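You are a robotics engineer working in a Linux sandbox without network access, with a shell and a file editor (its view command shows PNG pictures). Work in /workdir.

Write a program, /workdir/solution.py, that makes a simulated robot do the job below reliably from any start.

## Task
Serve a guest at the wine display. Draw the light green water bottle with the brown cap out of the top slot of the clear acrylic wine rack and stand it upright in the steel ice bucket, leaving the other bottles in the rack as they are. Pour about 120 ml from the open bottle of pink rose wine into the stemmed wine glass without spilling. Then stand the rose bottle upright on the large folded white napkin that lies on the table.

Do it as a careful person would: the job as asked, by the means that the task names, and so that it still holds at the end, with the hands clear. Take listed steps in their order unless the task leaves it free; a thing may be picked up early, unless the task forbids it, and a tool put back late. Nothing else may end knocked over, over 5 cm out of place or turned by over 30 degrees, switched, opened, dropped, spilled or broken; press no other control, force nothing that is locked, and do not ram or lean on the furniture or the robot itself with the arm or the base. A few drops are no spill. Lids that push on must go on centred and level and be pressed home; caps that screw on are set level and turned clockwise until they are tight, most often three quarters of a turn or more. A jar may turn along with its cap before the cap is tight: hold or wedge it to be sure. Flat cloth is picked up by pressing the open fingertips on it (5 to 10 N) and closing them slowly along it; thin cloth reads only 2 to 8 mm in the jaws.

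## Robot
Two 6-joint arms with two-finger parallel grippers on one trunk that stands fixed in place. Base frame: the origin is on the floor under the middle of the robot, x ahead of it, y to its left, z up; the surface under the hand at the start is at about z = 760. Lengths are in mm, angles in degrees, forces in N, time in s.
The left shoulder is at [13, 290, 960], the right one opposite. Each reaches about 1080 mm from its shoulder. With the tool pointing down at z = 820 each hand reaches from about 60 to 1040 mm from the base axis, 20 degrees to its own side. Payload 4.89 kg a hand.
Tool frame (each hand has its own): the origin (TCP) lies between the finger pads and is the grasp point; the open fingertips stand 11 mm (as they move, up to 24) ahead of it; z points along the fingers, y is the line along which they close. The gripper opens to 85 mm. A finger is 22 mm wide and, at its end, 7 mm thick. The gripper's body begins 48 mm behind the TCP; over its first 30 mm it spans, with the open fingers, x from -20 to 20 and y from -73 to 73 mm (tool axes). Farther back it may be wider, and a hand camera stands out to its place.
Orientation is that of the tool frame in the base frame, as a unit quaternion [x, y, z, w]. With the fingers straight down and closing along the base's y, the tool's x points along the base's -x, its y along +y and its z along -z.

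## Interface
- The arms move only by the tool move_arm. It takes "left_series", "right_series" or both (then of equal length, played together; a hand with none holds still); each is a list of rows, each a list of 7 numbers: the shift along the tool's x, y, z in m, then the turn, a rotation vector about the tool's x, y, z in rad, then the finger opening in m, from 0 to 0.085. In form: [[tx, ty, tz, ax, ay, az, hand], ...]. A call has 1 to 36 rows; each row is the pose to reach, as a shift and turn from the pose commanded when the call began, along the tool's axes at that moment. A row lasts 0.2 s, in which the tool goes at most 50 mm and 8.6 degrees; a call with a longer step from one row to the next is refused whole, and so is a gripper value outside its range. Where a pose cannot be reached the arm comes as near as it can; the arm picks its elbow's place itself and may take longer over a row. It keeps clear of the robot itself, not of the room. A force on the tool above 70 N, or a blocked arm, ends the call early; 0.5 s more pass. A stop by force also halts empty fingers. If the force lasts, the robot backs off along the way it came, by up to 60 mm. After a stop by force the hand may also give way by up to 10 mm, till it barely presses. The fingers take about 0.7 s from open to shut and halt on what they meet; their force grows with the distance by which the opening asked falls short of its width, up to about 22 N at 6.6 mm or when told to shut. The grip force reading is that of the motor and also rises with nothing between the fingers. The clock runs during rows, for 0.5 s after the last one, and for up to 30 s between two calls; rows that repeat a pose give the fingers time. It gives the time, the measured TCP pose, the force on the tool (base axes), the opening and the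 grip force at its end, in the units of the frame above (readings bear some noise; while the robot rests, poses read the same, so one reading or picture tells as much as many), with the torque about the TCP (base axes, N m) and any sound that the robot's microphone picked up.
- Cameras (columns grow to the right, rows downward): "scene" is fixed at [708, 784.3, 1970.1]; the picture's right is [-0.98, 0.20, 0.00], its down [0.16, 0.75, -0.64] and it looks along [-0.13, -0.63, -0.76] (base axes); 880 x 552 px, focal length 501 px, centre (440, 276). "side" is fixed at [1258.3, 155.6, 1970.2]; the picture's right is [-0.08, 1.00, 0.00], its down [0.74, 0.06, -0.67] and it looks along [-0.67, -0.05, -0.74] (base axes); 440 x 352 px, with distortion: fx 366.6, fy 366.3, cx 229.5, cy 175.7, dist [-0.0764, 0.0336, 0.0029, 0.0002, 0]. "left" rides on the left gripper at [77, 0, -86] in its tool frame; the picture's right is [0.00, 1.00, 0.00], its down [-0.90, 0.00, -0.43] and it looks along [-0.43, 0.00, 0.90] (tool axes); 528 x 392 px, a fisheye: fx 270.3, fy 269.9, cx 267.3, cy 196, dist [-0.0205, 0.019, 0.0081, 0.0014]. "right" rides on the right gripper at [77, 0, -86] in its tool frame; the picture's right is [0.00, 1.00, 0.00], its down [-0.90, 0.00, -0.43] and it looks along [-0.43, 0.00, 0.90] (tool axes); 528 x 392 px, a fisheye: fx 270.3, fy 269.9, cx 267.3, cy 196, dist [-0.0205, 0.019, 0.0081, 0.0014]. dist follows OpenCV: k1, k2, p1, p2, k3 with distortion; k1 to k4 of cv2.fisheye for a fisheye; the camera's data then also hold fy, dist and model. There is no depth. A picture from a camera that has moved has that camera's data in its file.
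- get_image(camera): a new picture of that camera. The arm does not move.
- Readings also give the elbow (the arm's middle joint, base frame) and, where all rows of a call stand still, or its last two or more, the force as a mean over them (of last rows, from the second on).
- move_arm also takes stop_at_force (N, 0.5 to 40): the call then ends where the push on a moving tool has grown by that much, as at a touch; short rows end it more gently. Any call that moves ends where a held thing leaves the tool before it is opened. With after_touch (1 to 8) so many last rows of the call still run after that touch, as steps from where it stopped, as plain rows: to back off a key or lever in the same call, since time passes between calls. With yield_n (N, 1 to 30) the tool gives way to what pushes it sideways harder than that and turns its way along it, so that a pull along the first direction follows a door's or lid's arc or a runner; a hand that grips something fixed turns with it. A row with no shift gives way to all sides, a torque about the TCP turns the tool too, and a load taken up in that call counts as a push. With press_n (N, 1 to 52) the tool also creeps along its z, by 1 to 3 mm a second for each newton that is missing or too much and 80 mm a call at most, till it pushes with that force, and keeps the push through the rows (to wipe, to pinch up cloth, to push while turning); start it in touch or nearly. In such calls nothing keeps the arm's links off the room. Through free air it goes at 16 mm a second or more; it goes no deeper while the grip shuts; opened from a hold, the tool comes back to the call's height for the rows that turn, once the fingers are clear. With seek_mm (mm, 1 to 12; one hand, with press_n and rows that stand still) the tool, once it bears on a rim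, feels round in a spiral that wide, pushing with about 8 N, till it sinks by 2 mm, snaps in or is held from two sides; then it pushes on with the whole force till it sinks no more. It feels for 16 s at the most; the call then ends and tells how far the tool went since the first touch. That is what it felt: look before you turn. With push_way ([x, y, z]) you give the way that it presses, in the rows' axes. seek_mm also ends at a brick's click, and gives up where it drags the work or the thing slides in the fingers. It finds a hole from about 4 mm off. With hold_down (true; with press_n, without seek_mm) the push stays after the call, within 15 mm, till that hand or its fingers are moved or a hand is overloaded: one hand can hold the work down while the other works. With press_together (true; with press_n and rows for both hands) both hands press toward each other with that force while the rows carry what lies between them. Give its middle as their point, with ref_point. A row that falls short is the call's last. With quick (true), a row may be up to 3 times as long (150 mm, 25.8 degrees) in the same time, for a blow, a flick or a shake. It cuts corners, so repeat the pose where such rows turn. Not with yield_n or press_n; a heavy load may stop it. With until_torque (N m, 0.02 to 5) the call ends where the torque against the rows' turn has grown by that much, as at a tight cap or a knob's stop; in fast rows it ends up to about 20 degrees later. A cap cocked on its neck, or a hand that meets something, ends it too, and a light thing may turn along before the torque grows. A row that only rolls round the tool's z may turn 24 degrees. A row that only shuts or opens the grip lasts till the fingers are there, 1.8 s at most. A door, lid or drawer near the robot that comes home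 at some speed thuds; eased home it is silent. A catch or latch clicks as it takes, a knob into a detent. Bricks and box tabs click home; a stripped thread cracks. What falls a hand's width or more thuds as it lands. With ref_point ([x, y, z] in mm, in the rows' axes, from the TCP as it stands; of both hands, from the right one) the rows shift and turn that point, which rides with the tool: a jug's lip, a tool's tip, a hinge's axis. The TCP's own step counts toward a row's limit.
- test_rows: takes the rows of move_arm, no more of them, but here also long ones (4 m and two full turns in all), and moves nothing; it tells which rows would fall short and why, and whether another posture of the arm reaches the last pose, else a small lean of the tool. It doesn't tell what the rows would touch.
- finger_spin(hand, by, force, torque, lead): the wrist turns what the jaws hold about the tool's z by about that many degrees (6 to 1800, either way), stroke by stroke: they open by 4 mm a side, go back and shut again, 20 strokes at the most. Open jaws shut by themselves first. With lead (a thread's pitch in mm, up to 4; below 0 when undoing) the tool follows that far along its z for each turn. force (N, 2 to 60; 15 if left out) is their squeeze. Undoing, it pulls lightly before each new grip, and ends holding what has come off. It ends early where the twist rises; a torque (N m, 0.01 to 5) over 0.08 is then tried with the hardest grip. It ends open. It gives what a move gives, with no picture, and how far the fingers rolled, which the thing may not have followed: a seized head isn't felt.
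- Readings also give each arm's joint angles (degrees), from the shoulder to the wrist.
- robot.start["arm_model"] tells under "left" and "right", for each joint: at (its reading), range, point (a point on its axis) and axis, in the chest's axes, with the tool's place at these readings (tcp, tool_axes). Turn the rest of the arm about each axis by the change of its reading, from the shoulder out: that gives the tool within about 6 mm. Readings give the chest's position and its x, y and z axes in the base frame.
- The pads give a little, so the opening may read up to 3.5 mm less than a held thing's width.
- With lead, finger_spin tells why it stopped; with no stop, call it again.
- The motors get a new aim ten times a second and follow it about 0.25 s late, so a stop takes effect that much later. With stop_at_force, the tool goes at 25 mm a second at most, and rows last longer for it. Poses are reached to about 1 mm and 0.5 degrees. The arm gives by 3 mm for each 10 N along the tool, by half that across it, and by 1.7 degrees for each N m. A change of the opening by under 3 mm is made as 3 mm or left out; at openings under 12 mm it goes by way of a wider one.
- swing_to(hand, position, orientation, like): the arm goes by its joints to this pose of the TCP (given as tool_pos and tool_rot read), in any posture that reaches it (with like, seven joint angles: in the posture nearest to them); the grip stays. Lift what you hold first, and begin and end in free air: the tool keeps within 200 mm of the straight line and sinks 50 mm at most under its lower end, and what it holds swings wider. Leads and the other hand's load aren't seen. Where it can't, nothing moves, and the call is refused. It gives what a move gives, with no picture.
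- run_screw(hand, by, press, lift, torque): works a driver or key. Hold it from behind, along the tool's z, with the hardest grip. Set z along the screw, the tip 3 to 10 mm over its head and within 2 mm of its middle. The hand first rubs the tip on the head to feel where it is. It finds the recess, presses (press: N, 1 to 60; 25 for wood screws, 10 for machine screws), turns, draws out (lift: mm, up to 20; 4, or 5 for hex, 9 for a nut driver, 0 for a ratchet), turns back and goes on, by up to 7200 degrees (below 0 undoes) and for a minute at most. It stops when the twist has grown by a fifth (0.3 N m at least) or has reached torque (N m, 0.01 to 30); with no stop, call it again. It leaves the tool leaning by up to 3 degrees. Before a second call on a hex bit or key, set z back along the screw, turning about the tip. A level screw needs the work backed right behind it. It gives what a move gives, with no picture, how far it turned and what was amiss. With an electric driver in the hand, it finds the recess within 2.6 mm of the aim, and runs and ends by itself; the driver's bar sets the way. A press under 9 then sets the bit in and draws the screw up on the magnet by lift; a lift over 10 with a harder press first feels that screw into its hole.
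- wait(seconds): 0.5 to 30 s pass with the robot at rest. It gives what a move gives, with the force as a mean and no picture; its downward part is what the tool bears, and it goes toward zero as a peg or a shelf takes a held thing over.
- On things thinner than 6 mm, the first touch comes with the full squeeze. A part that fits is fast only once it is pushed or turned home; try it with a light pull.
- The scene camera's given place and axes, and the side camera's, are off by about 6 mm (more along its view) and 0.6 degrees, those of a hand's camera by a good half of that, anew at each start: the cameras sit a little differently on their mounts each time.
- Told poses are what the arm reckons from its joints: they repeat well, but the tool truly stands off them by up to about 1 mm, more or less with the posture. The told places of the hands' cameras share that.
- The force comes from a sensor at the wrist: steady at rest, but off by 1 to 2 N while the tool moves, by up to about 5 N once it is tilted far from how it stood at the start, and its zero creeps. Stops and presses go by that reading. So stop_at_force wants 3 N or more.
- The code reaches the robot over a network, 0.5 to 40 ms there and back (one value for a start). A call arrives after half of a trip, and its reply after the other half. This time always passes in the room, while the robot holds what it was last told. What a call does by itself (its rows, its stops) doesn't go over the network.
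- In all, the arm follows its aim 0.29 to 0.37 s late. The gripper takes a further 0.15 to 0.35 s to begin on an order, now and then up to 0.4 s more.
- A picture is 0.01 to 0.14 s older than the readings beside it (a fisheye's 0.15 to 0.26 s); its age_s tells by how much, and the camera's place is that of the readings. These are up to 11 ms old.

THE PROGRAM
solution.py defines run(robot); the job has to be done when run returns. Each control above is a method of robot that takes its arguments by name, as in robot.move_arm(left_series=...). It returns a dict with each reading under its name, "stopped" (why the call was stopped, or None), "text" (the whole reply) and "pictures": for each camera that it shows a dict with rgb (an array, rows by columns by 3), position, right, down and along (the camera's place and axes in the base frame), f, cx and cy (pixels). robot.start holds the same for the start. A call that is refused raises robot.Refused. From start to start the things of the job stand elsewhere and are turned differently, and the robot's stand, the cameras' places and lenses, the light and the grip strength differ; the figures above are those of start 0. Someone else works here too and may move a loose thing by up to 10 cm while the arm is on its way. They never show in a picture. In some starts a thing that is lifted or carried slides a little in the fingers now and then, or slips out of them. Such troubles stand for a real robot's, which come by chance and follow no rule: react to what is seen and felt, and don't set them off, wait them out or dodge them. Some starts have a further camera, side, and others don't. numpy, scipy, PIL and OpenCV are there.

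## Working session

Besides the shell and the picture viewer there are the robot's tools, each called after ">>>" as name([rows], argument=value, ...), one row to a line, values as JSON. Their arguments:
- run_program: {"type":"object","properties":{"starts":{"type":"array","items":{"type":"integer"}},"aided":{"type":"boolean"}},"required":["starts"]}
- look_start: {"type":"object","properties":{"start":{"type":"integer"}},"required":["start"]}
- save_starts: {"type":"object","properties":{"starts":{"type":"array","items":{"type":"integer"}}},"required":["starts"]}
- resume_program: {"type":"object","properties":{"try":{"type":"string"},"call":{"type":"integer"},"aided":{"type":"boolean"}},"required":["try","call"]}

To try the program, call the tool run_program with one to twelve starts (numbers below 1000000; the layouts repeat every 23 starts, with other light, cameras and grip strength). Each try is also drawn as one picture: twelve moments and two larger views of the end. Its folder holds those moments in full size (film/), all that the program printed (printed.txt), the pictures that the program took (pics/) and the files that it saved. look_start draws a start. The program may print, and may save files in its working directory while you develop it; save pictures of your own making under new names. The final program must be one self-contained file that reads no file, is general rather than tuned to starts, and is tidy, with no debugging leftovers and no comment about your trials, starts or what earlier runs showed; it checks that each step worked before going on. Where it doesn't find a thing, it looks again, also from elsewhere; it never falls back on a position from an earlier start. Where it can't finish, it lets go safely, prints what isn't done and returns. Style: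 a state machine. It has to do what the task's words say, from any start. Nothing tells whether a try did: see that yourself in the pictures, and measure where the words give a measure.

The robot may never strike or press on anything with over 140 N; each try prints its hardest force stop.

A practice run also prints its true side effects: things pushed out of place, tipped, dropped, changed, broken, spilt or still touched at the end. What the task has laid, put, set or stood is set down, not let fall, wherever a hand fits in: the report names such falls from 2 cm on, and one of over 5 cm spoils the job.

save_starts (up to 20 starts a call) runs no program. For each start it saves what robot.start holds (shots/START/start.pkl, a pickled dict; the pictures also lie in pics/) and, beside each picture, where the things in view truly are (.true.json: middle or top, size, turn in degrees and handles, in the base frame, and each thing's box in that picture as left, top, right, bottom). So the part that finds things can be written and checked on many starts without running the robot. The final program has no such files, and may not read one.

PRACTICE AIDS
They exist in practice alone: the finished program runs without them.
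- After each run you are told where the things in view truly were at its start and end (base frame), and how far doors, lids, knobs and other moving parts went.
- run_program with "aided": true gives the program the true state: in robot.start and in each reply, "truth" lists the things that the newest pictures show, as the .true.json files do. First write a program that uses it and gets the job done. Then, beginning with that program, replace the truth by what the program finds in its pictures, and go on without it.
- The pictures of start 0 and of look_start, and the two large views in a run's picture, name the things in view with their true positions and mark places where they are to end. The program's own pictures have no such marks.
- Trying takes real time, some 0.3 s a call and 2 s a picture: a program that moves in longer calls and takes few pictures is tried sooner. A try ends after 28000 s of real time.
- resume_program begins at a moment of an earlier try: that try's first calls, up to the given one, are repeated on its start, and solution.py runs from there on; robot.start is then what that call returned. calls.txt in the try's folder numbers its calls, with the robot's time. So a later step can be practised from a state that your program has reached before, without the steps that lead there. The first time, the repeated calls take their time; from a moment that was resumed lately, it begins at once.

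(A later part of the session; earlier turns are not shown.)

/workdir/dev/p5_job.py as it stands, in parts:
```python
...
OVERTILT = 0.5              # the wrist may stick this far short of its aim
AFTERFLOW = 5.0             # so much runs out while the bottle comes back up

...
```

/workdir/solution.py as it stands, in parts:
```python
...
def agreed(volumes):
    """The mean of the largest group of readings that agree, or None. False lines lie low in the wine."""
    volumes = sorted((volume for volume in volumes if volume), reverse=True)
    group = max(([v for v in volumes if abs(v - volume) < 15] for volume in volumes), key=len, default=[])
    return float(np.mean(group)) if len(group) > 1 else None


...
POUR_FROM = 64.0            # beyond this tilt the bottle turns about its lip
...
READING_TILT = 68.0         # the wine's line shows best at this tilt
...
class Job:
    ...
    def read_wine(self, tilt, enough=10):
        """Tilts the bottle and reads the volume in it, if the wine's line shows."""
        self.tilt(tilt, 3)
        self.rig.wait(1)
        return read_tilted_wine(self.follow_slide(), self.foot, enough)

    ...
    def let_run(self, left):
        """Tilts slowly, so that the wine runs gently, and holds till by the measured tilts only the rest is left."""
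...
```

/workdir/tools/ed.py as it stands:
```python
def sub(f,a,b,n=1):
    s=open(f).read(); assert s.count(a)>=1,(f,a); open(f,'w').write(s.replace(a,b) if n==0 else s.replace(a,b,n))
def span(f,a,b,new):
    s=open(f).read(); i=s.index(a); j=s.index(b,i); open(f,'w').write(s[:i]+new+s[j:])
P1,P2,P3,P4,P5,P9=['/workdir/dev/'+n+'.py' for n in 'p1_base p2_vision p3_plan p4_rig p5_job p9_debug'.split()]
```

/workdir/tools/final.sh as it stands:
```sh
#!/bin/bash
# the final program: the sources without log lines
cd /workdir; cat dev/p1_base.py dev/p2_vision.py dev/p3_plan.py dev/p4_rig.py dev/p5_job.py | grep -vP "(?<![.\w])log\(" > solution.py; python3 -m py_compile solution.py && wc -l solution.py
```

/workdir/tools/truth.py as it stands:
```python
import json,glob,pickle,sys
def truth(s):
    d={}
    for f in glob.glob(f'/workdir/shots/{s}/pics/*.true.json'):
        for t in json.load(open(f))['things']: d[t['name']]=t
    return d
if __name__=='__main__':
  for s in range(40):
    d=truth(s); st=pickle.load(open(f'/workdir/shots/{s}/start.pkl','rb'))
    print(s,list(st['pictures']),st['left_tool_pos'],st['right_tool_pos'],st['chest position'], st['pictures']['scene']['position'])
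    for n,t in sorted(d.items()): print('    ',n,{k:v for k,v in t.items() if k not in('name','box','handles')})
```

>>> run_program(starts=[5,9,11,12,16,17,19,20,23,33,36,38], aided=true)

```text
start 5: the program ran to its end; ended at 89 s after 53 calls; force stops 0; side effects: spilled 126 ml or g; travel rose is still touched; something was spilt; picture: runs/029_start5/film.png
truly, at the start (base frame, mm): mineral water bottle middle [846.0, -103.0, 1203.0], turned 90.0 degrees; wine bucket top [327.0, 293.0, 764.0], turned -28.0 degrees; rose wine bottle middle [361.0, -121.0, 908.0], turned -111.0 degrees; wine glass middle [658.0, 8.0, 862.0], turned -177.0 degrees; folded napkin middle [371.0, -325.0, 763.0], turned -16.0 degrees; bottle opener middle [800.0, 225.0, 1247.0], turned -15.0 degrees; wooden block sign middle [780.0, 430.0, 1265.0], turned -86.0 degrees; bottle stopper middle [780.0, 385.0, 1073.0], turned -80.0 degrees; bottle stopper middle [785.0, 265.0, 1009.0], turned -102.0 degrees; ice bucket handle middle [298.0, 241.0, 927.0], turned to 93.0 degrees (shut 93.0, open -93.0); screw cap middle [703.0, -27.0, 1127.0], turned 90.0 degrees; ice bucket middle [327.0, 293.0, 855.0], turned -28.0 degrees; screw cap middle [712.0, -103.0, 1202.0], turned 90.0 degrees; whisky bottle middle [780.0, 385.0, 943.0], turned -80.0 degrees; stemless wine glass middle [790.0, 620.0, 1289.0], turned -80.0 degrees
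truly, at the end (base frame, mm): mineral water bottle middle [846.0, -103.0, 1203.0], turned 90.0 degrees; rose wine bottle middle [490.0, -178.0, 1248.0], turned -124.0 degrees; wine glass middle [658.0, 8.0, 862.0], turned -177.0 degrees; folded napkin middle [371.0, -325.0, 763.0], turned -16.0 degrees; screw cap middle [703.0, -27.0, 1127.0], turned 90.0 degrees; screw cap middle [712.0, -103.0, 1202.0], turned 90.0 degrees; foil capsule middle [734.0, -103.0, 1051.0], turned 90.0 degrees; bottle opener middle [800.0, 225.0, 1247.0], turned -15.0 degrees; white wine bottle middle [848.0, -27.0, 1128.0], turned 90.0 degrees; foil capsule middle [719.0, -180.0, 979.0], turned 90.0 degrees; bottle stopper middle [785.0, 265.0, 1009.0], turned -102.0 degrees; screw cap middle [721.0, -103.0, 900.0], turned 90.0 degrees; cocktail napkin middle [901.0, -63.0, 1321.0], its own corners [[848.0, -13.0, 1319.0], [847.0, -15.0, 1320.0], [848.0, -16.0, 1320.0], [850.0, -14.0, 1321.0]], 26% lying open; acrylic wine rack middle [896.0, -103.0, 1072.0], turned -90.0 degrees; gold-topped wine bottle middle [857.0, -103.0, 1051.0], turned 90.0 degrees; marble board middle [901.0, -123.0, 1312.0], turned -88.0 degrees
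truly, parts that move: ice bucket handle turns from 93 (shut) to -93 (open) degrees: 93 at the start, 93 to 93 on the way, 93 at the end
Not done or not confirmed: the rose bottle stands on the napkin

start 9: the program ran to its end; ended at 83 s after 52 calls; force stops 0; side effects: spilled 123 ml or g; travel rose is still touched; something was spilt; picture: runs/029_start9/film.png
truly, at the start (base frame, mm): mineral water bottle middle [846.0, -3.0, 1203.0], turned 90.0 degrees; wine bucket top [424.0, 317.0, 764.0], turned -54.0 degrees; rose wine bottle middle [562.0, -21.0, 908.0], turned 105.0 degrees; wine glass middle [517.0, 94.0, 862.0], turned 95.0 degrees; folded napkin middle [321.0, -219.0, 763.0], turned 48.0 degrees; screw cap middle [712.0, -3.0, 1202.0], turned 90.0 degrees; foil capsule middle [719.0, -79.0, 979.0], turned 90.0 degrees; foil capsule middle [734.0, -3.0, 1051.0], turned 90.0 degrees; screw cap middle [703.0, 74.0, 1127.0], turned 90.0 degrees; cocktail napkin middle [901.0, -81.0, 1321.0], its own corners [[848.0, -31.0, 1319.0], [847.0, -33.0, 1320.0], [848.0, -34.0, 1320.0], [850.0, -32.0, 1321.0]], 26% lying open
truly, at the end (base frame, mm): mineral water bottle middle [846.0, -3.0, 1203.0], turned 90.0 degrees; wine bucket top [424.0, 317.0, 764.0], turned -54.0 degrees; rose wine bottle middle [271.0, 94.0, 1245.0], turned 122.0 degrees; wine glass middle [517.0, 94.0, 862.0], turned 95.0 degrees; folded napkin middle [321.0, -219.0, 763.0], turned 48.0 degrees; screw cap middle [703.0, 74.0, 1127.0], turned 90.0 degrees; screw cap middle [712.0, -3.0, 1202.0], turned 90.0 degrees; foil capsule middle [734.0, -3.0, 1051.0], turned 90.0 degrees; bottle opener middle [800.0, 325.0, 1247.0], turned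 -15.0 degrees; white wine bottle middle [848.0, 74.0, 1128.0], turned 90.0 degrees; screw cap middle [721.0, -3.0, 900.0], turned 90.0 degrees; ice bucket handle middle [376.0, 283.0, 927.0], turned to 93.0 degrees (shut 93.0, open -93.0); cocktail napkin middle [901.0, 37.0, 1321.0], its own corners [[848.0, 87.0, 1319.0], [847.0, 85.0, 1320.0], [848.0, 84.0, 1320.0], [850.0, 86.0, 1321.0]], 26% lying open; acrylic wine rack middle [896.0, -3.0, 1072.0], turned -90.0 degrees; bottle stopper middle [785.0, 365.0, 1009.0], turned -102.0 degrees; gold-topped wine bottle middle [857.0, -3.0, 1051.0], turned 90.0 degrees
truly, parts that move: ice bucket handle turns from 93 (shut) to -93 (open) degrees: 93 at the start, 93 to 93 on the way, 93 at the end
Not done or not confirmed: the rose bottle stands on the napkin

start 11: the program ran to its end; ended at 85 s after 54 calls; force stops 0; side effects: spilled 127 ml or g; travel rose is still touched; something was spilt; picture: runs/029_start11/film.png
truly, at the start (base frame, mm): mineral water bottle middle [846.0, -203.0, 1203.0], turned 90.0 degrees; wine bucket top [328.0, 260.0, 764.0], turned 77.0 degrees; rose wine bottle middle [312.0, -128.0, 908.0], turned -62.0 degrees; wine glass middle [648.0, -174.0, 862.0], turned -7.0 degrees; folded napkin middle [388.0, -470.0, 763.0], turned -62.0 degrees; wooden block sign middle [780.0, 330.0, 1265.0], turned -86.0 degrees; bottle stopper middle [780.0, 285.0, 1073.0], turned -80.0 degrees; bottle opener middle [800.0, 125.0, 1247.0], turned -15.0 degrees; ice bucket handle middle [385.0, 245.0, 927.0], turned to 93.0 degrees (shut 93.0, open -93.0); bottle stopper middle [785.0, 165.0, 1009.0], turned -102.0 degrees; stemless wine glass middle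 [790.0, 520.0, 1289.0], turned -80.0 degrees; whisky bottle middle [780.0, 285.0, 943.0], turned -80.0 degrees; ice bucket middle [328.0, 260.0, 855.0], turned 77.0 degrees
truly, at the end (base frame, mm): mineral water bottle middle [846.0, -203.0, 1203.0], turned 90.0 degrees; wine bucket top [328.0, 260.0, 764.0], turned 77.0 degrees; rose wine bottle middle [501.0, -383.0, 1246.0], turned -63.0 degrees; wine glass middle [648.0, -174.0, 862.0], turned -7.0 degrees; folded napkin middle [388.0, -470.0, 763.0], turned -62.0 degrees; screw cap middle [712.0, -203.0, 1202.0], turned 90.0 degrees; screw cap middle [703.0, -127.0, 1127.0], turned 90.0 degrees; foil capsule middle [734.0, -203.0, 1051.0], turned 90.0 degrees; foil capsule middle [719.0, -280.0, 979.0], turned 90.0 degrees; white wine bottle middle [848.0, -127.0, 1128.0], turned 90.0 degrees; acrylic wine rack middle [896.0, -203.0, 1072.0], turned -90.0 degrees; cocktail napkin middle [901.0, -163.0, 1321.0], its own corners [[848.0, -113.0, 1319.0], [847.0, -115.0, 1320.0], [848.0, -116.0, 1320.0], [850.0, -114.0, 1321.0]], 26% lying open; marble board middle [901.0, -223.0, 1312.0], turned -88.0 degrees; gold-topped wine bottle middle [857.0, -203.0, 1051.0], turned 90.0 degrees; screw cap middle [721.0, -203.0, 900.0], turned 90.0 degrees; bottle opener middle [800.0, 125.0, 1247.0], turned -15.0 degrees
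truly, parts that move: ice bucket handle turns from 93 (shut) to -93 (open) degrees: 93 at the start, 93 to 93 on the way, 93 at the end
Not done or not confirmed: the rose bottle stands on the napkin

start 12: the program ran to its end; ended at 84 s after 53 calls; force stops 0; side effects: spilled 124 ml or g; travel rose is still touched; something was spilt; picture: runs/029_start12/film.png
truly, at the start (base frame, mm): mineral water bottle middle [796.0, 47.0, 1203.0], turned 90.0 degrees; wine bucket top [523.0, 177.0, 764.0], turned -126.0 degrees; rose wine bottle middle [233.0, 210.0, 908.0], turned -9.0 degrees; wine glass middle [504.0, -36.0, 862.0], turned 9.0 degrees; folded napkin middle [330.0, -195.0, 763.0], turned 82.0 degrees; screw cap middle [662.0, 47.0, 1202.0], turned 90.0 degrees; foil capsule middle [669.0, -29.0, 979.0], turned 90.0 degrees; foil capsule middle [684.0, 47.0, 1051.0], turned 90.0 degrees; cocktail napkin middle [851.0, -31.0, 1321.0], its own corners [[798.0, 19.0, 1319.0], [797.0, 17.0, 1320.0], [798.0, 16.0, 1320.0], [800.0, 18.0, 1321.0]], 26% lying open; screw cap middle [653.0, 124.0, 1127.0], turned 90.0 degrees; tumbler middle [530.0, -360.0, 806.0], turned -90.0 degrees
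truly, at the end (base frame, mm): mineral water bottle middle [796.0, 47.0, 1203.0], turned 90.0 degrees; wine bucket top [523.0, 177.0, 764.0], turned -126.0 degrees; rose wine bottle middle [284.0, 61.0, 1236.0], turned -51.0 degrees; wine glass middle [504.0, -36.0, 862.0], turned 9.0 degrees; folded napkin middle [330.0, -195.0, 763.0], turned 82.0 degrees; screw cap middle [662.0, 47.0, 1202.0], turned 90.0 degrees; screw cap middle [653.0, 124.0, 1127.0], turned 90.0 degrees; foil capsule middle [684.0, 47.0, 1051.0], turned 90.0 degrees; foil capsule middle [669.0, -29.0, 979.0], turned 90.0 degrees; screw cap middle [671.0, 47.0, 900.0], turned 90.0 degrees; marble board middle [851.0, 27.0, 1312.0], turned -88.0 degrees; acrylic wine rack middle [846.0, 47.0, 1072.0], turned -90.0 degrees; white wine bottle middle [798.0, 124.0, 1128.0], turned 90.0 degrees; cocktail napkin middle [851.0, -31.0, 1321.0], its own corners [[798.0, 19.0, 1319.0], [797.0, 17.0, 1320.0], [798.0, 16.0, 1320.0], [800.0, 18.0, 1321.0]], 26% lying open; gold-topped wine bottle middle [807.0, 47.0, 1051.0], turned 90.0 degrees; cocktail napkin middle [851.0, 87.0, 1321.0], its own corners [[798.0, 137.0, 1319.0], [797.0, 135.0, 1320.0], [798.0, 134.0, 1320.0], [800.0, 136.0, 1321.0]], 26% lying open
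truly, parts that move: ice bucket handle turns from 93 (shut) to -93 (open) degrees: 93 at the start, 93 to 93 on the way, 93 at the end
Not done or not confirmed: the rose bottle stands on the napkin

start 16: the program ran to its end; ended at 152 s after 86 calls; force stops 0; side effects: spilled 134 ml or g; travel rose is still touched; something was spilt; picture: runs/029_start16/film.png
truly, at the start (base frame, mm): mineral water bottle middle [846.0, -3.0, 1203.0], turned 90.0 degrees; wine bucket top [383.0, 274.0, 764.0], turned 175.0 degrees; rose wine bottle middle [399.0, 58.0, 908.0], turned 102.0 degrees; wine glass middle [636.0, -3.0, 862.0], turned -2.0 degrees; folded napkin middle [359.0, -232.0, 763.0], turned 95.0 degrees; screw cap middle [712.0, -3.0, 1202.0], turned 90.0 degrees; foil capsule middle [719.0, -79.0, 979.0], turned 90.0 degrees; foil capsule middle [734.0, -3.0, 1051.0], turned 90.0 degrees; screw cap middle [703.0, 74.0, 1127.0], turned 90.0 degrees; cocktail napkin middle [901.0, -81.0, 1321.0], its own corners [[848.0, -31.0, 1319.0], [847.0, -33.0, 1320.0], [848.0, -34.0, 1320.0], [850.0, -32.0, 1321.0]], 26% lying open
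truly, at the end (base frame, mm): mineral water bottle middle [846.0, -3.0, 1203.0], turned 90.0 degrees; rose wine bottle middle [401.0, 70.0, 1241.0], turned 99.0 degrees; wine glass middle [636.0, -3.0, 862.0], turned -2.0 degrees; folded napkin middle [359.0, -232.0, 763.0], turned 95.0 degrees; screw cap middle [712.0, -3.0, 1202.0], turned 90.0 degrees; screw cap middle [703.0, 74.0, 1127.0], turned 90.0 degrees; foil capsule middle [734.0, -3.0, 1051.0], turned 90.0 degrees; cocktail napkin middle [901.0, 37.0, 1321.0], its own corners [[848.0, 87.0, 1319.0], [847.0, 85.0, 1320.0], [848.0, 84.0, 1320.0], [850.0, 86.0, 1321.0]], 26% lying open; marble board middle [901.0, -23.0, 1312.0], turned -88.0 degrees; white wine bottle middle [848.0, 74.0, 1128.0], turned 90.0 degrees; cocktail napkin middle [901.0, -81.0, 1321.0], its own corners [[848.0, -31.0, 1319.0], [847.0, -33.0, 1320.0], [848.0, -34.0, 1320.0], [850.0, -32.0, 1321.0]], 26% lying open; bottle opener middle [800.0, 325.0, 1247.0], turned -15.0 degrees; foil capsule middle [719.0, -79.0, 979.0], turned 90.0 degrees; acrylic wine rack middle [896.0, -3.0, 1072.0], turned -90.0 degrees; gold-topped wine bottle middle [857.0, -3.0, 1051.0], turned 90.0 degrees; screw cap middle [721.0, -3.0, 900.0], turned 90.0 degrees
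truly, parts that move: ice bucket handle turns from 93 (shut) to -93 (open) degrees: 93 at the start, 93 to 93 on the way, 93 at the end
lift_rose: the rose bottle has slipped in the jaws
Not done or not confirmed: the rose bottle stands on the napkin

start 17: the program ran to its end; ended at 89 s after 56 calls; force stops 0; side effects: spilled 119 ml or g; travel rose is still touched; something was spilt; picture: runs/029_start17/film.png
truly, at the start (base frame, mm): mineral water bottle middle [846.0, -3.0, 1203.0], turned 90.0 degrees; wine bucket top [381.0, 223.0, 764.0], turned -36.0 degrees; rose wine bottle middle [579.0, 81.0, 908.0], turned 142.0 degrees; wine glass middle [587.0, -119.0, 862.0], turned 169.0 degrees; folded napkin middle [376.0, -297.0, 763.0], turned -69.0 degrees; screw cap middle [712.0, -3.0, 1202.0], turned 90.0 degrees; foil capsule middle [719.0, -79.0, 979.0], turned 90.0 degrees; foil capsule middle [734.0, -3.0, 1051.0], turned 90.0 degrees; screw cap middle [703.0, 74.0, 1127.0], turned 90.0 degrees; cocktail napkin middle [901.0, -81.0, 1321.0], its own corners [[848.0, -31.0, 1319.0], [847.0, -33.0, 1320.0], [848.0, -34.0, 1320.0], [850.0, -32.0, 1321.0]], 26% lying open
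truly, at the end (base frame, mm): mineral water bottle middle [846.0, -3.0, 1203.0], turned 90.0 degrees; rose wine bottle middle [375.0, 4.0, 1243.0], turned 163.0 degrees; wine glass middle [587.0, -119.0, 862.0], turned 169.0 degrees; folded napkin middle [376.0, -297.0, 763.0], turned -69.0 degrees; screw cap middle [712.0, -3.0, 1202.0], turned 90.0 degrees; screw cap middle [703.0, 74.0, 1127.0], turned 90.0 degrees; foil capsule middle [734.0, -3.0, 1051.0], turned 90.0 degrees; foil capsule middle [719.0, -79.0, 979.0], turned 90.0 degrees; screw cap middle [721.0, -3.0, 900.0], turned 90.0 degrees; marble board middle [901.0, -23.0, 1312.0], turned -88.0 degrees; cocktail napkin middle [901.0, -81.0, 1321.0], its own corners [[848.0, -31.0, 1319.0], [847.0, -33.0, 1320.0], [848.0, -34.0, 1320.0], [850.0, -32.0, 1321.0]], 26% lying open; acrylic wine rack middle [896.0, -3.0, 1072.0], turned -90.0 degrees; white wine bottle middle [848.0, 74.0, 1128.0], turned 90.0 degrees; gold-topped wine bottle middle [857.0, -3.0, 1051.0], turned 90.0 degrees; ice bucket handle middle [346.0, 176.0, 927.0], turned to 93.0 degrees (shut 93.0, open -93.0); cocktail napkin middle [901.0, 37.0, 1321.0], its own corners [[848.0, 87.0, 1319.0], [847.0, 85.0, 1320.0], [848.0, 84.0, 1320.0], [850.0, 86.0, 1321.0]], 26% lying open
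truly, parts that move: ice bucket handle turns from 93 (shut) to -93 (open) degrees: 93 at the start, 93 to 93 on the way, 93 at the end
Not done or not confirmed: the rose bottle stands on the napkin

start 19: the program ran to its end; ended at 98 s after 58 calls; force stops 0; side effects: spilled 121 ml or g; travel rose is still touched; something was spilt; picture: runs/029_start19/film.png
truly, at the start (base frame, mm): mineral water bottle middle [796.0, -3.0, 1203.0], turned 90.0 degrees; wine bucket top [435.0, 59.0, 764.0], turned 74.0 degrees; rose wine bottle middle [274.0, 46.0, 908.0], turned 98.0 degrees; wine glass middle [323.0, -127.0, 862.0], turned 89.0 degrees; folded napkin middle [306.0, -421.0, 763.0], turned 122.0 degrees; bottle opener middle [750.0, 325.0, 1247.0], turned -15.0 degrees; screw cap middle [653.0, 73.0, 1127.0], turned 90.0 degrees; screw cap middle [662.0, -3.0, 1202.0], turned 90.0 degrees; bottle stopper middle [735.0, 365.0, 1009.0], turned -102.0 degrees; wooden block sign middle [730.0, 530.0, 1265.0], turned -86.0 degrees; bottle stopper middle [730.0, 485.0, 1073.0], turned -80.0 degrees; foil capsule middle [684.0, -3.0, 1051.0], turned 90.0 degrees; ice bucket handle middle [491.0, 42.0, 927.0], turned to 93.0 degrees (shut 93.0, open -93.0); white wine bottle middle [798.0, 73.0, 1128.0], turned 90.0 degrees; cocktail book middle [920.0, 385.0, 1248.0], turned -93.0 degrees; cocktail book middle [920.0, 385.0, 1272.0], turned -90.0 degrees
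truly, at the end (base frame, mm): mineral water bottle middle [796.0, -3.0, 1203.0], turned 90.0 degrees; wine bucket top [435.0, 59.0, 764.0], turned 74.0 degrees; rose wine bottle middle [271.0, -373.0, 1248.0], turned -129.0 degrees; wine glass middle [323.0, -127.0, 862.0], turned 89.0 degrees; folded napkin middle [306.0, -421.0, 763.0], turned 122.0 degrees; screw cap middle [662.0, -3.0, 1202.0], turned 90.0 degrees; ice bucket handle middle [491.0, 42.0, 927.0], turned to 93.0 degrees (shut 93.0, open -93.0); screw cap middle [653.0, 73.0, 1127.0], turned 90.0 degrees; foil capsule middle [684.0, -3.0, 1051.0], turned 90.0 degrees; foil capsule middle [669.0, -80.0, 979.0], turned 90.0 degrees; ice bucket middle [435.0, 59.0, 855.0], turned 74.0 degrees; screw cap middle [671.0, -3.0, 900.0], turned 90.0 degrees; dip dish middle [520.0, -260.0, 780.0], turned -90.0 degrees
truly, parts that move: ice bucket handle turns from 93 (shut) to -93 (open) degrees: 93 at the start, 93 to 93 on the way, 93 at the end
Not done or not confirmed: the rose bottle stands on the napkin

start 20: the program ran to its end; ended at 89 s after 54 calls; force stops 0; side effects: spilled 112 ml or g; travel rose is still touched; something was spilt; picture: runs/029_start20/film.png
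truly, at the start (base frame, mm): mineral water bottle middle [846.0, -3.0, 1203.0], turned 90.0 degrees; wine bucket top [540.0, 205.0, 764.0], turned -81.0 degrees; rose wine bottle middle [302.0, 92.0, 908.0], turned -166.0 degrees; wine glass middle [517.0, -92.0, 862.0], turned -110.0 degrees; folded napkin middle [374.0, -424.0, 763.0], turned 166.0 degrees; bottle opener middle [800.0, 325.0, 1247.0], turned -15.0 degrees; screw cap middle [703.0, 74.0, 1127.0], turned 90.0 degrees; ice bucket handle middle [482.0, 197.0, 927.0], turned to 93.0 degrees (shut 93.0, open -93.0); screw cap middle [712.0, -3.0, 1202.0], turned 90.0 degrees; bottle stopper middle [785.0, 365.0, 1009.0], turned -102.0 degrees; wooden block sign middle [780.0, 530.0, 1265.0], turned -86.0 degrees; bottle stopper middle [780.0, 485.0, 1073.0], turned -80.0 degrees; ice bucket middle [540.0, 205.0, 855.0], turned -81.0 degrees; foil capsule middle [734.0, -3.0, 1051.0], turned 90.0 degrees; white wine bottle middle [848.0, 74.0, 1128.0], turned 90.0 degrees
truly, at the end (base frame, mm): mineral water bottle middle [846.0, -3.0, 1203.0], turned 90.0 degrees; rose wine bottle middle [314.0, 52.0, 1245.0], turned 171.0 degrees; wine glass middle [517.0, -92.0, 862.0], turned -110.0 degrees; folded napkin middle [374.0, -424.0, 763.0], turned 166.0 degrees; screw cap middle [712.0, -3.0, 1202.0], turned 90.0 degrees; screw cap middle [703.0, 74.0, 1127.0], turned 90.0 degrees; foil capsule middle [734.0, -3.0, 1051.0], turned 90.0 degrees; foil capsule middle [719.0, -79.0, 979.0], turned 90.0 degrees; screw cap middle [721.0, -3.0, 900.0], turned 90.0 degrees; marble board middle [901.0, -23.0, 1312.0], turned -88.0 degrees; cocktail napkin middle [901.0, -81.0, 1321.0], its own corners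 [[848.0, -31.0, 1319.0], [847.0, -33.0, 1320.0], [848.0, -34.0, 1320.0], [850.0, -32.0, 1321.0]], 26% lying open; acrylic wine rack middle [896.0, -3.0, 1072.0], turned -90.0 degrees; white wine bottle middle [848.0, 74.0, 1128.0], turned 90.0 degrees; ice bucket handle middle [482.0, 197.0, 927.0], turned to 93.0 degrees (shut 93.0, open -93.0); gold-topped wine bottle middle [857.0, -3.0, 1051.0], turned 90.0 degrees; cocktail napkin middle [901.0, 37.0, 1321.0], its own corners [[848.0, 87.0, 1319.0], [847.0, 85.0, 1320.0], [848.0, 84.0, 1320.0], [850.0, 86.0, 1321.0]], 26% lying open
truly, parts that move: ice bucket handle turns from 93 (shut) to -93 (open) degrees: 93 at the start, 93 to 93 on the way, 93 at the end
Not done or not confirmed: the rose bottle stands on the napkin

start 23: the program ran to its end; ended at 83 s after 54 calls; force stops 0; side effects: spilled 134 ml or g; travel rose is still touched; something was spilt; picture: runs/029_start23/film.png
truly, at the start (base frame, mm): mineral water bottle middle [846.0, -3.0, 1203.0], turned 90.0 degrees; wine bucket top [404.0, 431.0, 764.0], turned 124.0 degrees; rose wine bottle middle [287.0, 174.0, 908.0], turned -5.0 degrees; wine glass middle [527.0, -45.0, 862.0], turned 146.0 degrees; folded napkin middle [340.0, -276.0, 763.0], turned 82.0 degrees; screw cap middle [712.0, -3.0, 1202.0], turned 90.0 degrees; foil capsule middle [719.0, -79.0, 979.0], turned 90.0 degrees; foil capsule middle [734.0, -3.0, 1051.0], turned 90.0 degrees; screw cap middle [703.0, 74.0, 1127.0], turned 90.0 degrees; cocktail napkin middle [901.0, -81.0, 1321.0], its own corners [[848.0, -31.0, 1319.0], [847.0, -33.0, 1320.0], [848.0, -34.0, 1320.0], [850.0, -32.0, 1321.0]], 26% lying open
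truly, at the end (base frame, mm): mineral water bottle middle [846.0, -3.0, 1203.0], turned 90.0 degrees; rose wine bottle middle [299.0, 56.0, 1249.0], turned -30.0 degrees; wine glass middle [527.0, -45.0, 862.0], turned 146.0 degrees; folded napkin middle [340.0, -276.0, 763.0], turned 82.0 degrees; screw cap middle [712.0, -3.0, 1202.0], turned 90.0 degrees; screw cap middle [703.0, 74.0, 1127.0], turned 90.0 degrees; foil capsule middle [734.0, -3.0, 1051.0], turned 90.0 degrees; foil capsule middle [719.0, -79.0, 979.0], turned 90.0 degrees; screw cap middle [721.0, -3.0, 900.0], turned 90.0 degrees; white wine bottle middle [848.0, 74.0, 1128.0], turned 90.0 degrees; acrylic wine rack middle [896.0, -3.0, 1072.0], turned -90.0 degrees; marble board middle [901.0, -23.0, 1312.0], turned -88.0 degrees; gold-topped wine bottle middle [857.0, -3.0, 1051.0], turned 90.0 degrees; cocktail napkin middle [901.0, -81.0, 1321.0], its own corners [[848.0, -31.0, 1319.0], [847.0, -33.0, 1320.0], [848.0, -34.0, 1320.0], [850.0, -32.0, 1321.0]], 26% lying open; cocktail napkin middle [901.0, 37.0, 1321.0], its own corners [[848.0, 87.0, 1319.0], [847.0, 85.0, 1320.0], [848.0, 84.0, 1320.0], [850.0, 86.0, 1321.0]], 26% lying open; black-labelled wine bottle middle [844.0, -79.0, 979.0], turned 90.0 degrees
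truly, parts that move: ice bucket handle turns from 93 (shut) to -93 (open) degrees: 93 at the start, 93 to 93 on the way, 93 at the end
Not done or not confirmed: the rose bottle stands on the napkin

start 33: the program ran to its end; ended at 83 s after 52 calls; force stops 0; side effects: spilled 119 ml or g; travel rose is still touched; something was spilt; picture: runs/029_start33/film.png
truly, at the start (base frame, mm): mineral water bottle middle [896.0, -53.0, 1203.0], turned 90.0 degrees; wine bucket top [505.0, 172.0, 764.0], turned 20.0 degrees; rose wine bottle middle [417.0, -21.0, 908.0], turned -54.0 degrees; wine glass middle [596.0, -3.0, 862.0], turned -23.0 degrees; folded napkin middle [390.0, -416.0, 763.0], turned 59.0 degrees
truly, at the end (base frame, mm): mineral water bottle middle [896.0, -53.0, 1203.0], turned 90.0 degrees; wine bucket top [505.0, 172.0, 764.0], turned 20.0 degrees; rose wine bottle middle [391.0, -126.0, 1237.0], turned -51.0 degrees; wine glass middle [596.0, -3.0, 862.0], turned -23.0 degrees; folded napkin middle [390.0, -416.0, 763.0], turned 59.0 degrees; screw cap middle [753.0, 24.0, 1127.0], turned 90.0 degrees; screw cap middle [762.0, -53.0, 1202.0], turned 90.0 degrees; foil capsule middle [784.0, -53.0, 1051.0], turned 90.0 degrees; foil capsule middle [769.0, -129.0, 979.0], turned 90.0 degrees; white wine bottle middle [898.0, 24.0, 1128.0], turned 90.0 degrees; ice bucket handle middle [525.0, 116.0, 927.0], turned to 93.0 degrees (shut 93.0, open -93.0); screw cap middle [771.0, -53.0, 900.0], turned 90.0 degrees; bottle opener middle [850.0, 275.0, 1247.0], turned -15.0 degrees; acrylic wine rack middle [946.0, -53.0, 1072.0], turned -90.0 degrees; cocktail napkin middle [951.0, -13.0, 1321.0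], its own corners [[898.0, 37.0, 1319.0], [897.0, 35.0, 1320.0], [898.0, 34.0, 1320.0], [900.0, 36.0, 1321.0]], 26% lying open; marble board middle [951.0, -73.0, 1312.0], turned -88.0 degrees
truly, parts that move: ice bucket handle turns from 93 (shut) to -93 (open) degrees: 93 at the start, 93 to 93 on the way, 93 at the end
Not done or not confirmed: the rose bottle stands on the napkin

start 36: the program ran to its end; ended at 88 s after 57 calls; force stops 0; side effects: spilled 124 ml or g; travel rose is still touched; something was spilt; picture: runs/029_start36/film.png
truly, at the start (base frame, mm): mineral water bottle middle [846.0, -3.0, 1203.0], turned 90.0 degrees; wine bucket top [433.0, 336.0, 764.0], turned 175.0 degrees; rose wine bottle middle [430.0, -97.0, 908.0], turned 149.0 degrees; wine glass middle [622.0, -89.0, 862.0], turned 131.0 degrees; folded napkin middle [318.0, -288.0, 763.0], turned 9.0 degrees; bottle opener middle [800.0, 325.0, 1247.0], turned -15.0 degrees; screw cap middle [703.0, 73.0, 1127.0], turned 90.0 degrees; ice bucket handle middle [439.0, 395.0, 927.0], turned to 93.0 degrees (shut 93.0, open -93.0); screw cap middle [712.0, -3.0, 1202.0], turned 90.0 degrees; bottle stopper middle [785.0, 365.0, 1009.0], turned -102.0 degrees; wooden block sign middle [780.0, 530.0, 1265.0], turned -86.0 degrees; bottle stopper middle [780.0, 485.0, 1073.0], turned -80.0 degrees; ice bucket middle [433.0, 336.0, 855.0], turned 175.0 degrees; foil capsule middle [734.0, -3.0, 1051.0], turned 90.0 degrees; white wine bottle middle [848.0, 73.0, 1128.0], turned 90.0 degrees
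truly, at the end (base frame, mm): mineral water bottle middle [846.0, -3.0, 1203.0], turned 90.0 degrees; rose wine bottle middle [433.0, 76.0, 1248.0], turned -169.0 degrees; wine glass middle [622.0, -89.0, 862.0], turned 131.0 degrees; folded napkin middle [318.0, -288.0, 763.0], turned 9.0 degrees; screw cap middle [712.0, -3.0, 1202.0], turned 90.0 degrees; screw cap middle [703.0, 73.0, 1127.0], turned 90.0 degrees; foil capsule middle [734.0, -3.0, 1051.0], turned 90.0 degrees; marble board middle [901.0, -23.0, 1312.0], turned -88.0 degrees; cocktail napkin middle [901.0, -81.0, 1321.0], its own corners [[848.0, -31.0, 1319.0], [847.0, -33.0, 1320.0], [848.0, -34.0, 1320.0], [850.0, -32.0, 1321.0]], 26% lying open; cocktail napkin middle [901.0, 37.0, 1321.0], its own corners [[848.0, 87.0, 1319.0], [847.0, 85.0, 1320.0], [848.0, 84.0, 1320.0], [850.0, 86.0, 1321.0]], 26% lying open; foil capsule middle [719.0, -80.0, 979.0], turned 90.0 degrees; white wine bottle middle [848.0, 73.0, 1128.0], turned 90.0 degrees; acrylic wine rack middle [896.0, -3.0, 1072.0], turned -90.0 degrees; gold-topped wine bottle middle [857.0, -3.0, 1051.0], turned 90.0 degrees; screw cap middle [721.0, -3.0, 900.0], turned 90.0 degrees; black-labelled wine bottle middle [844.0, -80.0, 979.0], turned 90.0 degrees
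truly, parts that move: ice bucket handle turns from 93 (shut) to -93 (open) degrees: 93 at the start, 93 to 93 on the way, 93 at the end
Not done or not confirmed: the rose bottle stands on the napkin

start 38: the program ran to its end; ended at 86 s after 54 calls; force stops 0; side effects: spilled 112 ml or g; travel rose is still touched; something was spilt; picture: runs/029_start38/film.png
truly, at the start (base frame, mm): mineral water bottle middle [796.0, -3.0, 1203.0], turned 90.0 degrees; wine bucket top [417.0, 209.0, 764.0], turned -26.0 degrees; rose wine bottle middle [301.0, 27.0, 908.0], turned 86.0 degrees; wine glass middle [534.0, -106.0, 862.0], turned 102.0 degrees; folded napkin middle [306.0, -374.0, 763.0], turned -3.0 degrees; bottle opener middle [750.0, 325.0, 1247.0], turned -15.0 degrees; screw cap middle [653.0, 74.0, 1127.0], turned 90.0 degrees; screw cap middle [662.0, -3.0, 1202.0], turned 90.0 degrees; bottle stopper middle [735.0, 365.0, 1009.0], turned -102.0 degrees; wooden block sign middle [730.0, 530.0, 1265.0], turned -86.0 degrees; ice bucket handle middle [390.0, 157.0, 927.0], turned to 93.0 degrees (shut 93.0, open -93.0); foil capsule middle [669.0, -79.0, 979.0], turned 90.0 degrees; foil capsule middle [684.0, -3.0, 1051.0], turned 90.0 degrees; white wine bottle middle [798.0, 74.0, 1128.0], turned 90.0 degrees; ice bucket middle [417.0, 209.0, 855.0], turned -26.0 degrees; cocktail napkin middle [851.0, -81.0, 1321.0], its own corners [[798.0, -31.0, 1319.0], [797.0, -33.0, 1320.0], [798.0, -34.0, 1320.0], [800.0, -32.0, 1321.0]], 26% lying open
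truly, at the end (base frame, mm): mineral water bottle middle [796.0, -3.0, 1203.0], turned 90.0 degrees; rose wine bottle middle [334.0, 39.0, 1248.0], turned 20.0 degrees; wine glass middle [534.0, -106.0, 862.0], turned 102.0 degrees; folded napkin middle [306.0, -374.0, 763.0], turned -3.0 degrees; screw cap middle [662.0, -3.0, 1202.0], turned 90.0 degrees; screw cap middle [653.0, 74.0, 1127.0], turned 90.0 degrees; foil capsule middle [684.0, -3.0, 1051.0], turned 90.0 degrees; foil capsule middle [669.0, -79.0, 979.0], turned 90.0 degrees; screw cap middle [671.0, -3.0, 900.0], turned 90.0 degrees; white wine bottle middle [798.0, 74.0, 1128.0], turned 90.0 degrees; acrylic wine rack middle [846.0, -3.0, 1072.0], turned -90.0 degrees; marble board middle [851.0, -23.0, 1312.0], turned -88.0 degrees; ice bucket handle middle [390.0, 157.0, 927.0], turned to 93.0 degrees (shut 93.0, open -93.0); cocktail napkin middle [851.0, -81.0, 1321.0], its own corners [[798.0, -31.0, 1319.0], [797.0, -33.0, 1320.0], [798.0, -34.0, 1320.0], [800.0, -32.0, 1321.0]], 26% lying open; gold-topped wine bottle middle [807.0, -3.0, 1051.0], turned 90.0 degrees; cocktail napkin middle [851.0, 37.0, 1321.0], its own corners [[798.0, 87.0, 1319.0], [797.0, 85.0, 1320.0], [798.0, 84.0, 1320.0], [800.0, 86.0, 1321.0]], 26% lying open
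truly, parts that move: ice bucket handle turns from 93 (shut) to -93 (open) degrees: 93 at the start, 93 to 93 on the way, 93 at the end
Not done or not confirmed: the rose bottle stands on the napkin
```

```bash
cd /workdir && sed -i 's/^AFTERFLOW = 5.0 /AFTERFLOW = 7.5 /' dev/p5_job.py && bash tools/final.sh && md5sum solution.py && awk 'length>120' solution.py | wc -l && grep -nE "log\(|_Spy|robot\.T|open\(|truth" solution.py; grep -n "AFTERFLOW\|OVERTILT" solution.py; for s in 5 9 11 12 16 17 19 20 23 33 36 38; do echo "$s: n=$(grep -c ^creep runs/029_start$s/log.txt) $(grep ^creep runs/029_start$s/log.txt | tail -1) $(grep -E '^(V0|POURED)' runs/029_start$s/log.txt | cut -d' ' -f1,2 | tr '\n' ' ')"; done; sed -n '/def pour/,/def carry_to_napkin/p' solution.py; python3 tools/mock.py 0 6 19 1001 1002 1003
```

```text
1390 solution.py
821f3a44d05f9d1ca07a4c9ab89f223e  solution.py
0
271:        red, green, blue = np.moveaxis(np.log(smooth + 12), 2, 0)
813:OVERTILT = 0.5              # the wrist may stick this far short of its aim
814:AFTERFLOW = 7.5             # so much runs out while the bottle comes back up
1235:        rig, brim, goal = self.rig, brim_tilt(left), brim_tilt(self.rest) + CLING + OVERTILT
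1244:            if left < self.rest + AFTERFLOW:
5: n=7 creep 79.40 -0.05 1.72 V0 668.26 POURED 117.31 
9: n=9 creep 73.20 0.14 2.61 V0 535.37 POURED 138.73 
11: n=9 creep 75.80 -0.04 3.08 V0 623.95 POURED 134.98 
12: n=10 creep 74.60 0.18 0.46 V0 531.59 POURED None 
16: n=10 creep 142.00 0.13 4.12 V0 549.67 POURED 162.55 
17: n=10 creep 80.10 0.37 1.81 V0 588.33 POURED 128.74 
19: n=6 creep 88.70 0.23 3.54 V0 664.19 POURED 118.45 
20: n=9 creep 79.80 0.29 2.29 V0 678.23 POURED 96.37 
23: n=10 creep 73.90 -0.04 2.61 V0 606.29 POURED 143.89 
33: n=11 creep 72.80 0.04 1.90 V0 512.97 POURED 122.44 
36: n=10 creep 79.30 -0.05 4.83 V0 590.01 POURED 139.77 
38: n=10 creep 76.60 0.10 3.86 V0 552.47 POURED 121.41 
    def pour(self):
        """Measures what is in the bottle, lets the portion run out and checks that it has."""
        watcher = other(self.hand)
        self.tipping.glass = self.spots["glass"]
        self.rig.move(self.hand, *self.tipping.pose(0, self.foot))
        self.readings.append(self.read_wine(WATCHING_TILT))
        if not self.in_place("glass", watcher, 10, 0.7):
            raise Trouble("the glass is not under the lip")
        left = self.read_wine(READING_TILT, 10 if self.full is None else 18)
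        if self.full is None:
            self.readings.append(left)
            left = self.full = agreed(self.readings)
            if self.full is None:
                raise Trouble("the wine's level is not clear")
            self.rest = self.full - PORTION
        if left and left > self.rest + 30:
            self.let_run(left)
            left = self.read_wine(READING_TILT, 18)
        if left and self.full - left < PORTION - SHORTFALL:
            self.rest -= PORTION - (self.full - left)
            raise Trouble("too little wine has run out")
        self.tilt(WATCHING_TILT, 3)
        self.tilt(0, 3.5)
        return self.check_glass

    def let_run(self, left):
        """Tilts slowly, so that the wine runs gently, and holds till by the measured tilts only the rest is left."""
        rig, brim, goal = self.rig, brim_tilt(left), brim_tilt(self.rest) + CLING + OVERTILT
        self.tilt(brim - 1, 2)
        self.follow_slide()
        self.tilt(brim - 1, 2)      # takes the lip back over the glass if the bottle has slid
        self.tilt(brim + 2, 0.4)
        for aim in max(goal, brim + ONSET) + np.arange(0, 0.6, 0.02):
            tilt, clock = slant(rig.pose(self.hand)), rig.reading["clock"]
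            self.tilt(aim, 0.1)
            left = drained(left, tilt, slant(rig.pose(self.hand)), rig.reading["clock"] - clock)
            if left < self.rest + AFTERFLOW:
                break

    def check_glass(self):
        """The wine has to show in the glass. Where glare hides it, the other hand looks from elsewhere."""
        watcher, glass, taken = other(self.hand), self.spots["glass"], []
        for _ in range(4):
            if taken and not self.watch(watcher, at(glass, TABLE + GLASS_HEIGHT), without=["glass"], taken=taken):
                break
            view = self.rig.look(watcher)
            if shows_wine(view, glass):
                self.done = 2
                return self.carry_to_napkin
            taken.append(view.place)
        raise Trouble("the wine is not to be seen in the glass")

    def carry_to_napkin(self):
0 ok 117 right (1, 'take_body', 'right') t 228 calls 122 pics 30 cpu 2  [] 
6 ok 117 left (1, 'take_body', 'right') t 223 calls 120 pics 30 cpu 2  [] 
19 ok 122 right (1, 'take_body', 'right') t 218 calls 119 pics 30 cpu 2  [] 
1001 ok 114 right (-23, 'carry_to_napkin', 'left') t 271 calls 137 pics 36 cpu 5  ['carry_to_napkin: the other hand has no place from which to see the napkin'] {'water': [796, 47], 'rose': [531, 165], 'bucket': [318, 157], 'glass': [495, 32], 'napkin': [282, -272]}
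1002 ok 117 right (1, 'take_body', 'right') t 217 calls 115 pics 32 cpu 3  [] 
1003 ok 120 right (1, 'take_body', 'right') t 211 calls 113 pics 30 cpu 2  [] 
```

```bash
cd /workdir && cat > /tmp/e.py <<'E'
exec(open('/workdir/tools/ed.py').read())
sub(P5,'''            self.let_run(left)
            left = self.read_wine(READING_TILT, 18)
''','''            self.let_run(left)
            left = agreed([self.read_wine(tilt, 18) for tilt in (READING_TILT, POUR_FROM)])
''')
sub(P5,'OVERTILT = 0.5              # the wrist may stick this far short of its aim','OVERTILT = 0.5              # added to the tilt, as the wrist may stick short of its aim')
sub(P5,'AFTERFLOW = 7.5             # so much runs out while the bottle comes back up','AFTERFLOW = 7.5             # the hold ends this much early, as the wine takes time to stop')
E
python3 /tmp/e.py && bash tools/final.sh && md5sum solution.py && awk 'length>120' solution.py | wc -l && python3 tools/mock.py 0 6 19 && python3 -m pyflakes solution.py 2>&1 | head; python3 -c "print([(n,n%23) for n in range(7015,7040)])"
```

```text
1390 solution.py
bd65bfcbcdc882f40c3a80e844119610  solution.py
0
0 ok 117 right (1, 'take_body', 'right') t 230 calls 124 pics 31 cpu 2  [] 
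6 ok 117 left (1, 'take_body', 'right') t 224 calls 122 pics 31 cpu 2  [] 
19 ok 122 right (1, 'take_body', 'right') t 219 calls 121 pics 31 cpu 2  [] 
python3.13: No module named pyflakes
[(7015, 0), (7016, 1), (7017, 2), (7018, 3), (7019, 4), (7020, 5), (7021, 6), (7022, 7), (7023, 8), (7024, 9), (7025, 10), (7026, 11), (7027, 12), (7028, 13), (7029, 14), (7030, 15), (7031, 16), (7032, 17), (7033, 18), (7034, 19), (7035, 20), (7036, 21), (7037, 22), (7038, 0), (7039, 1)]
```

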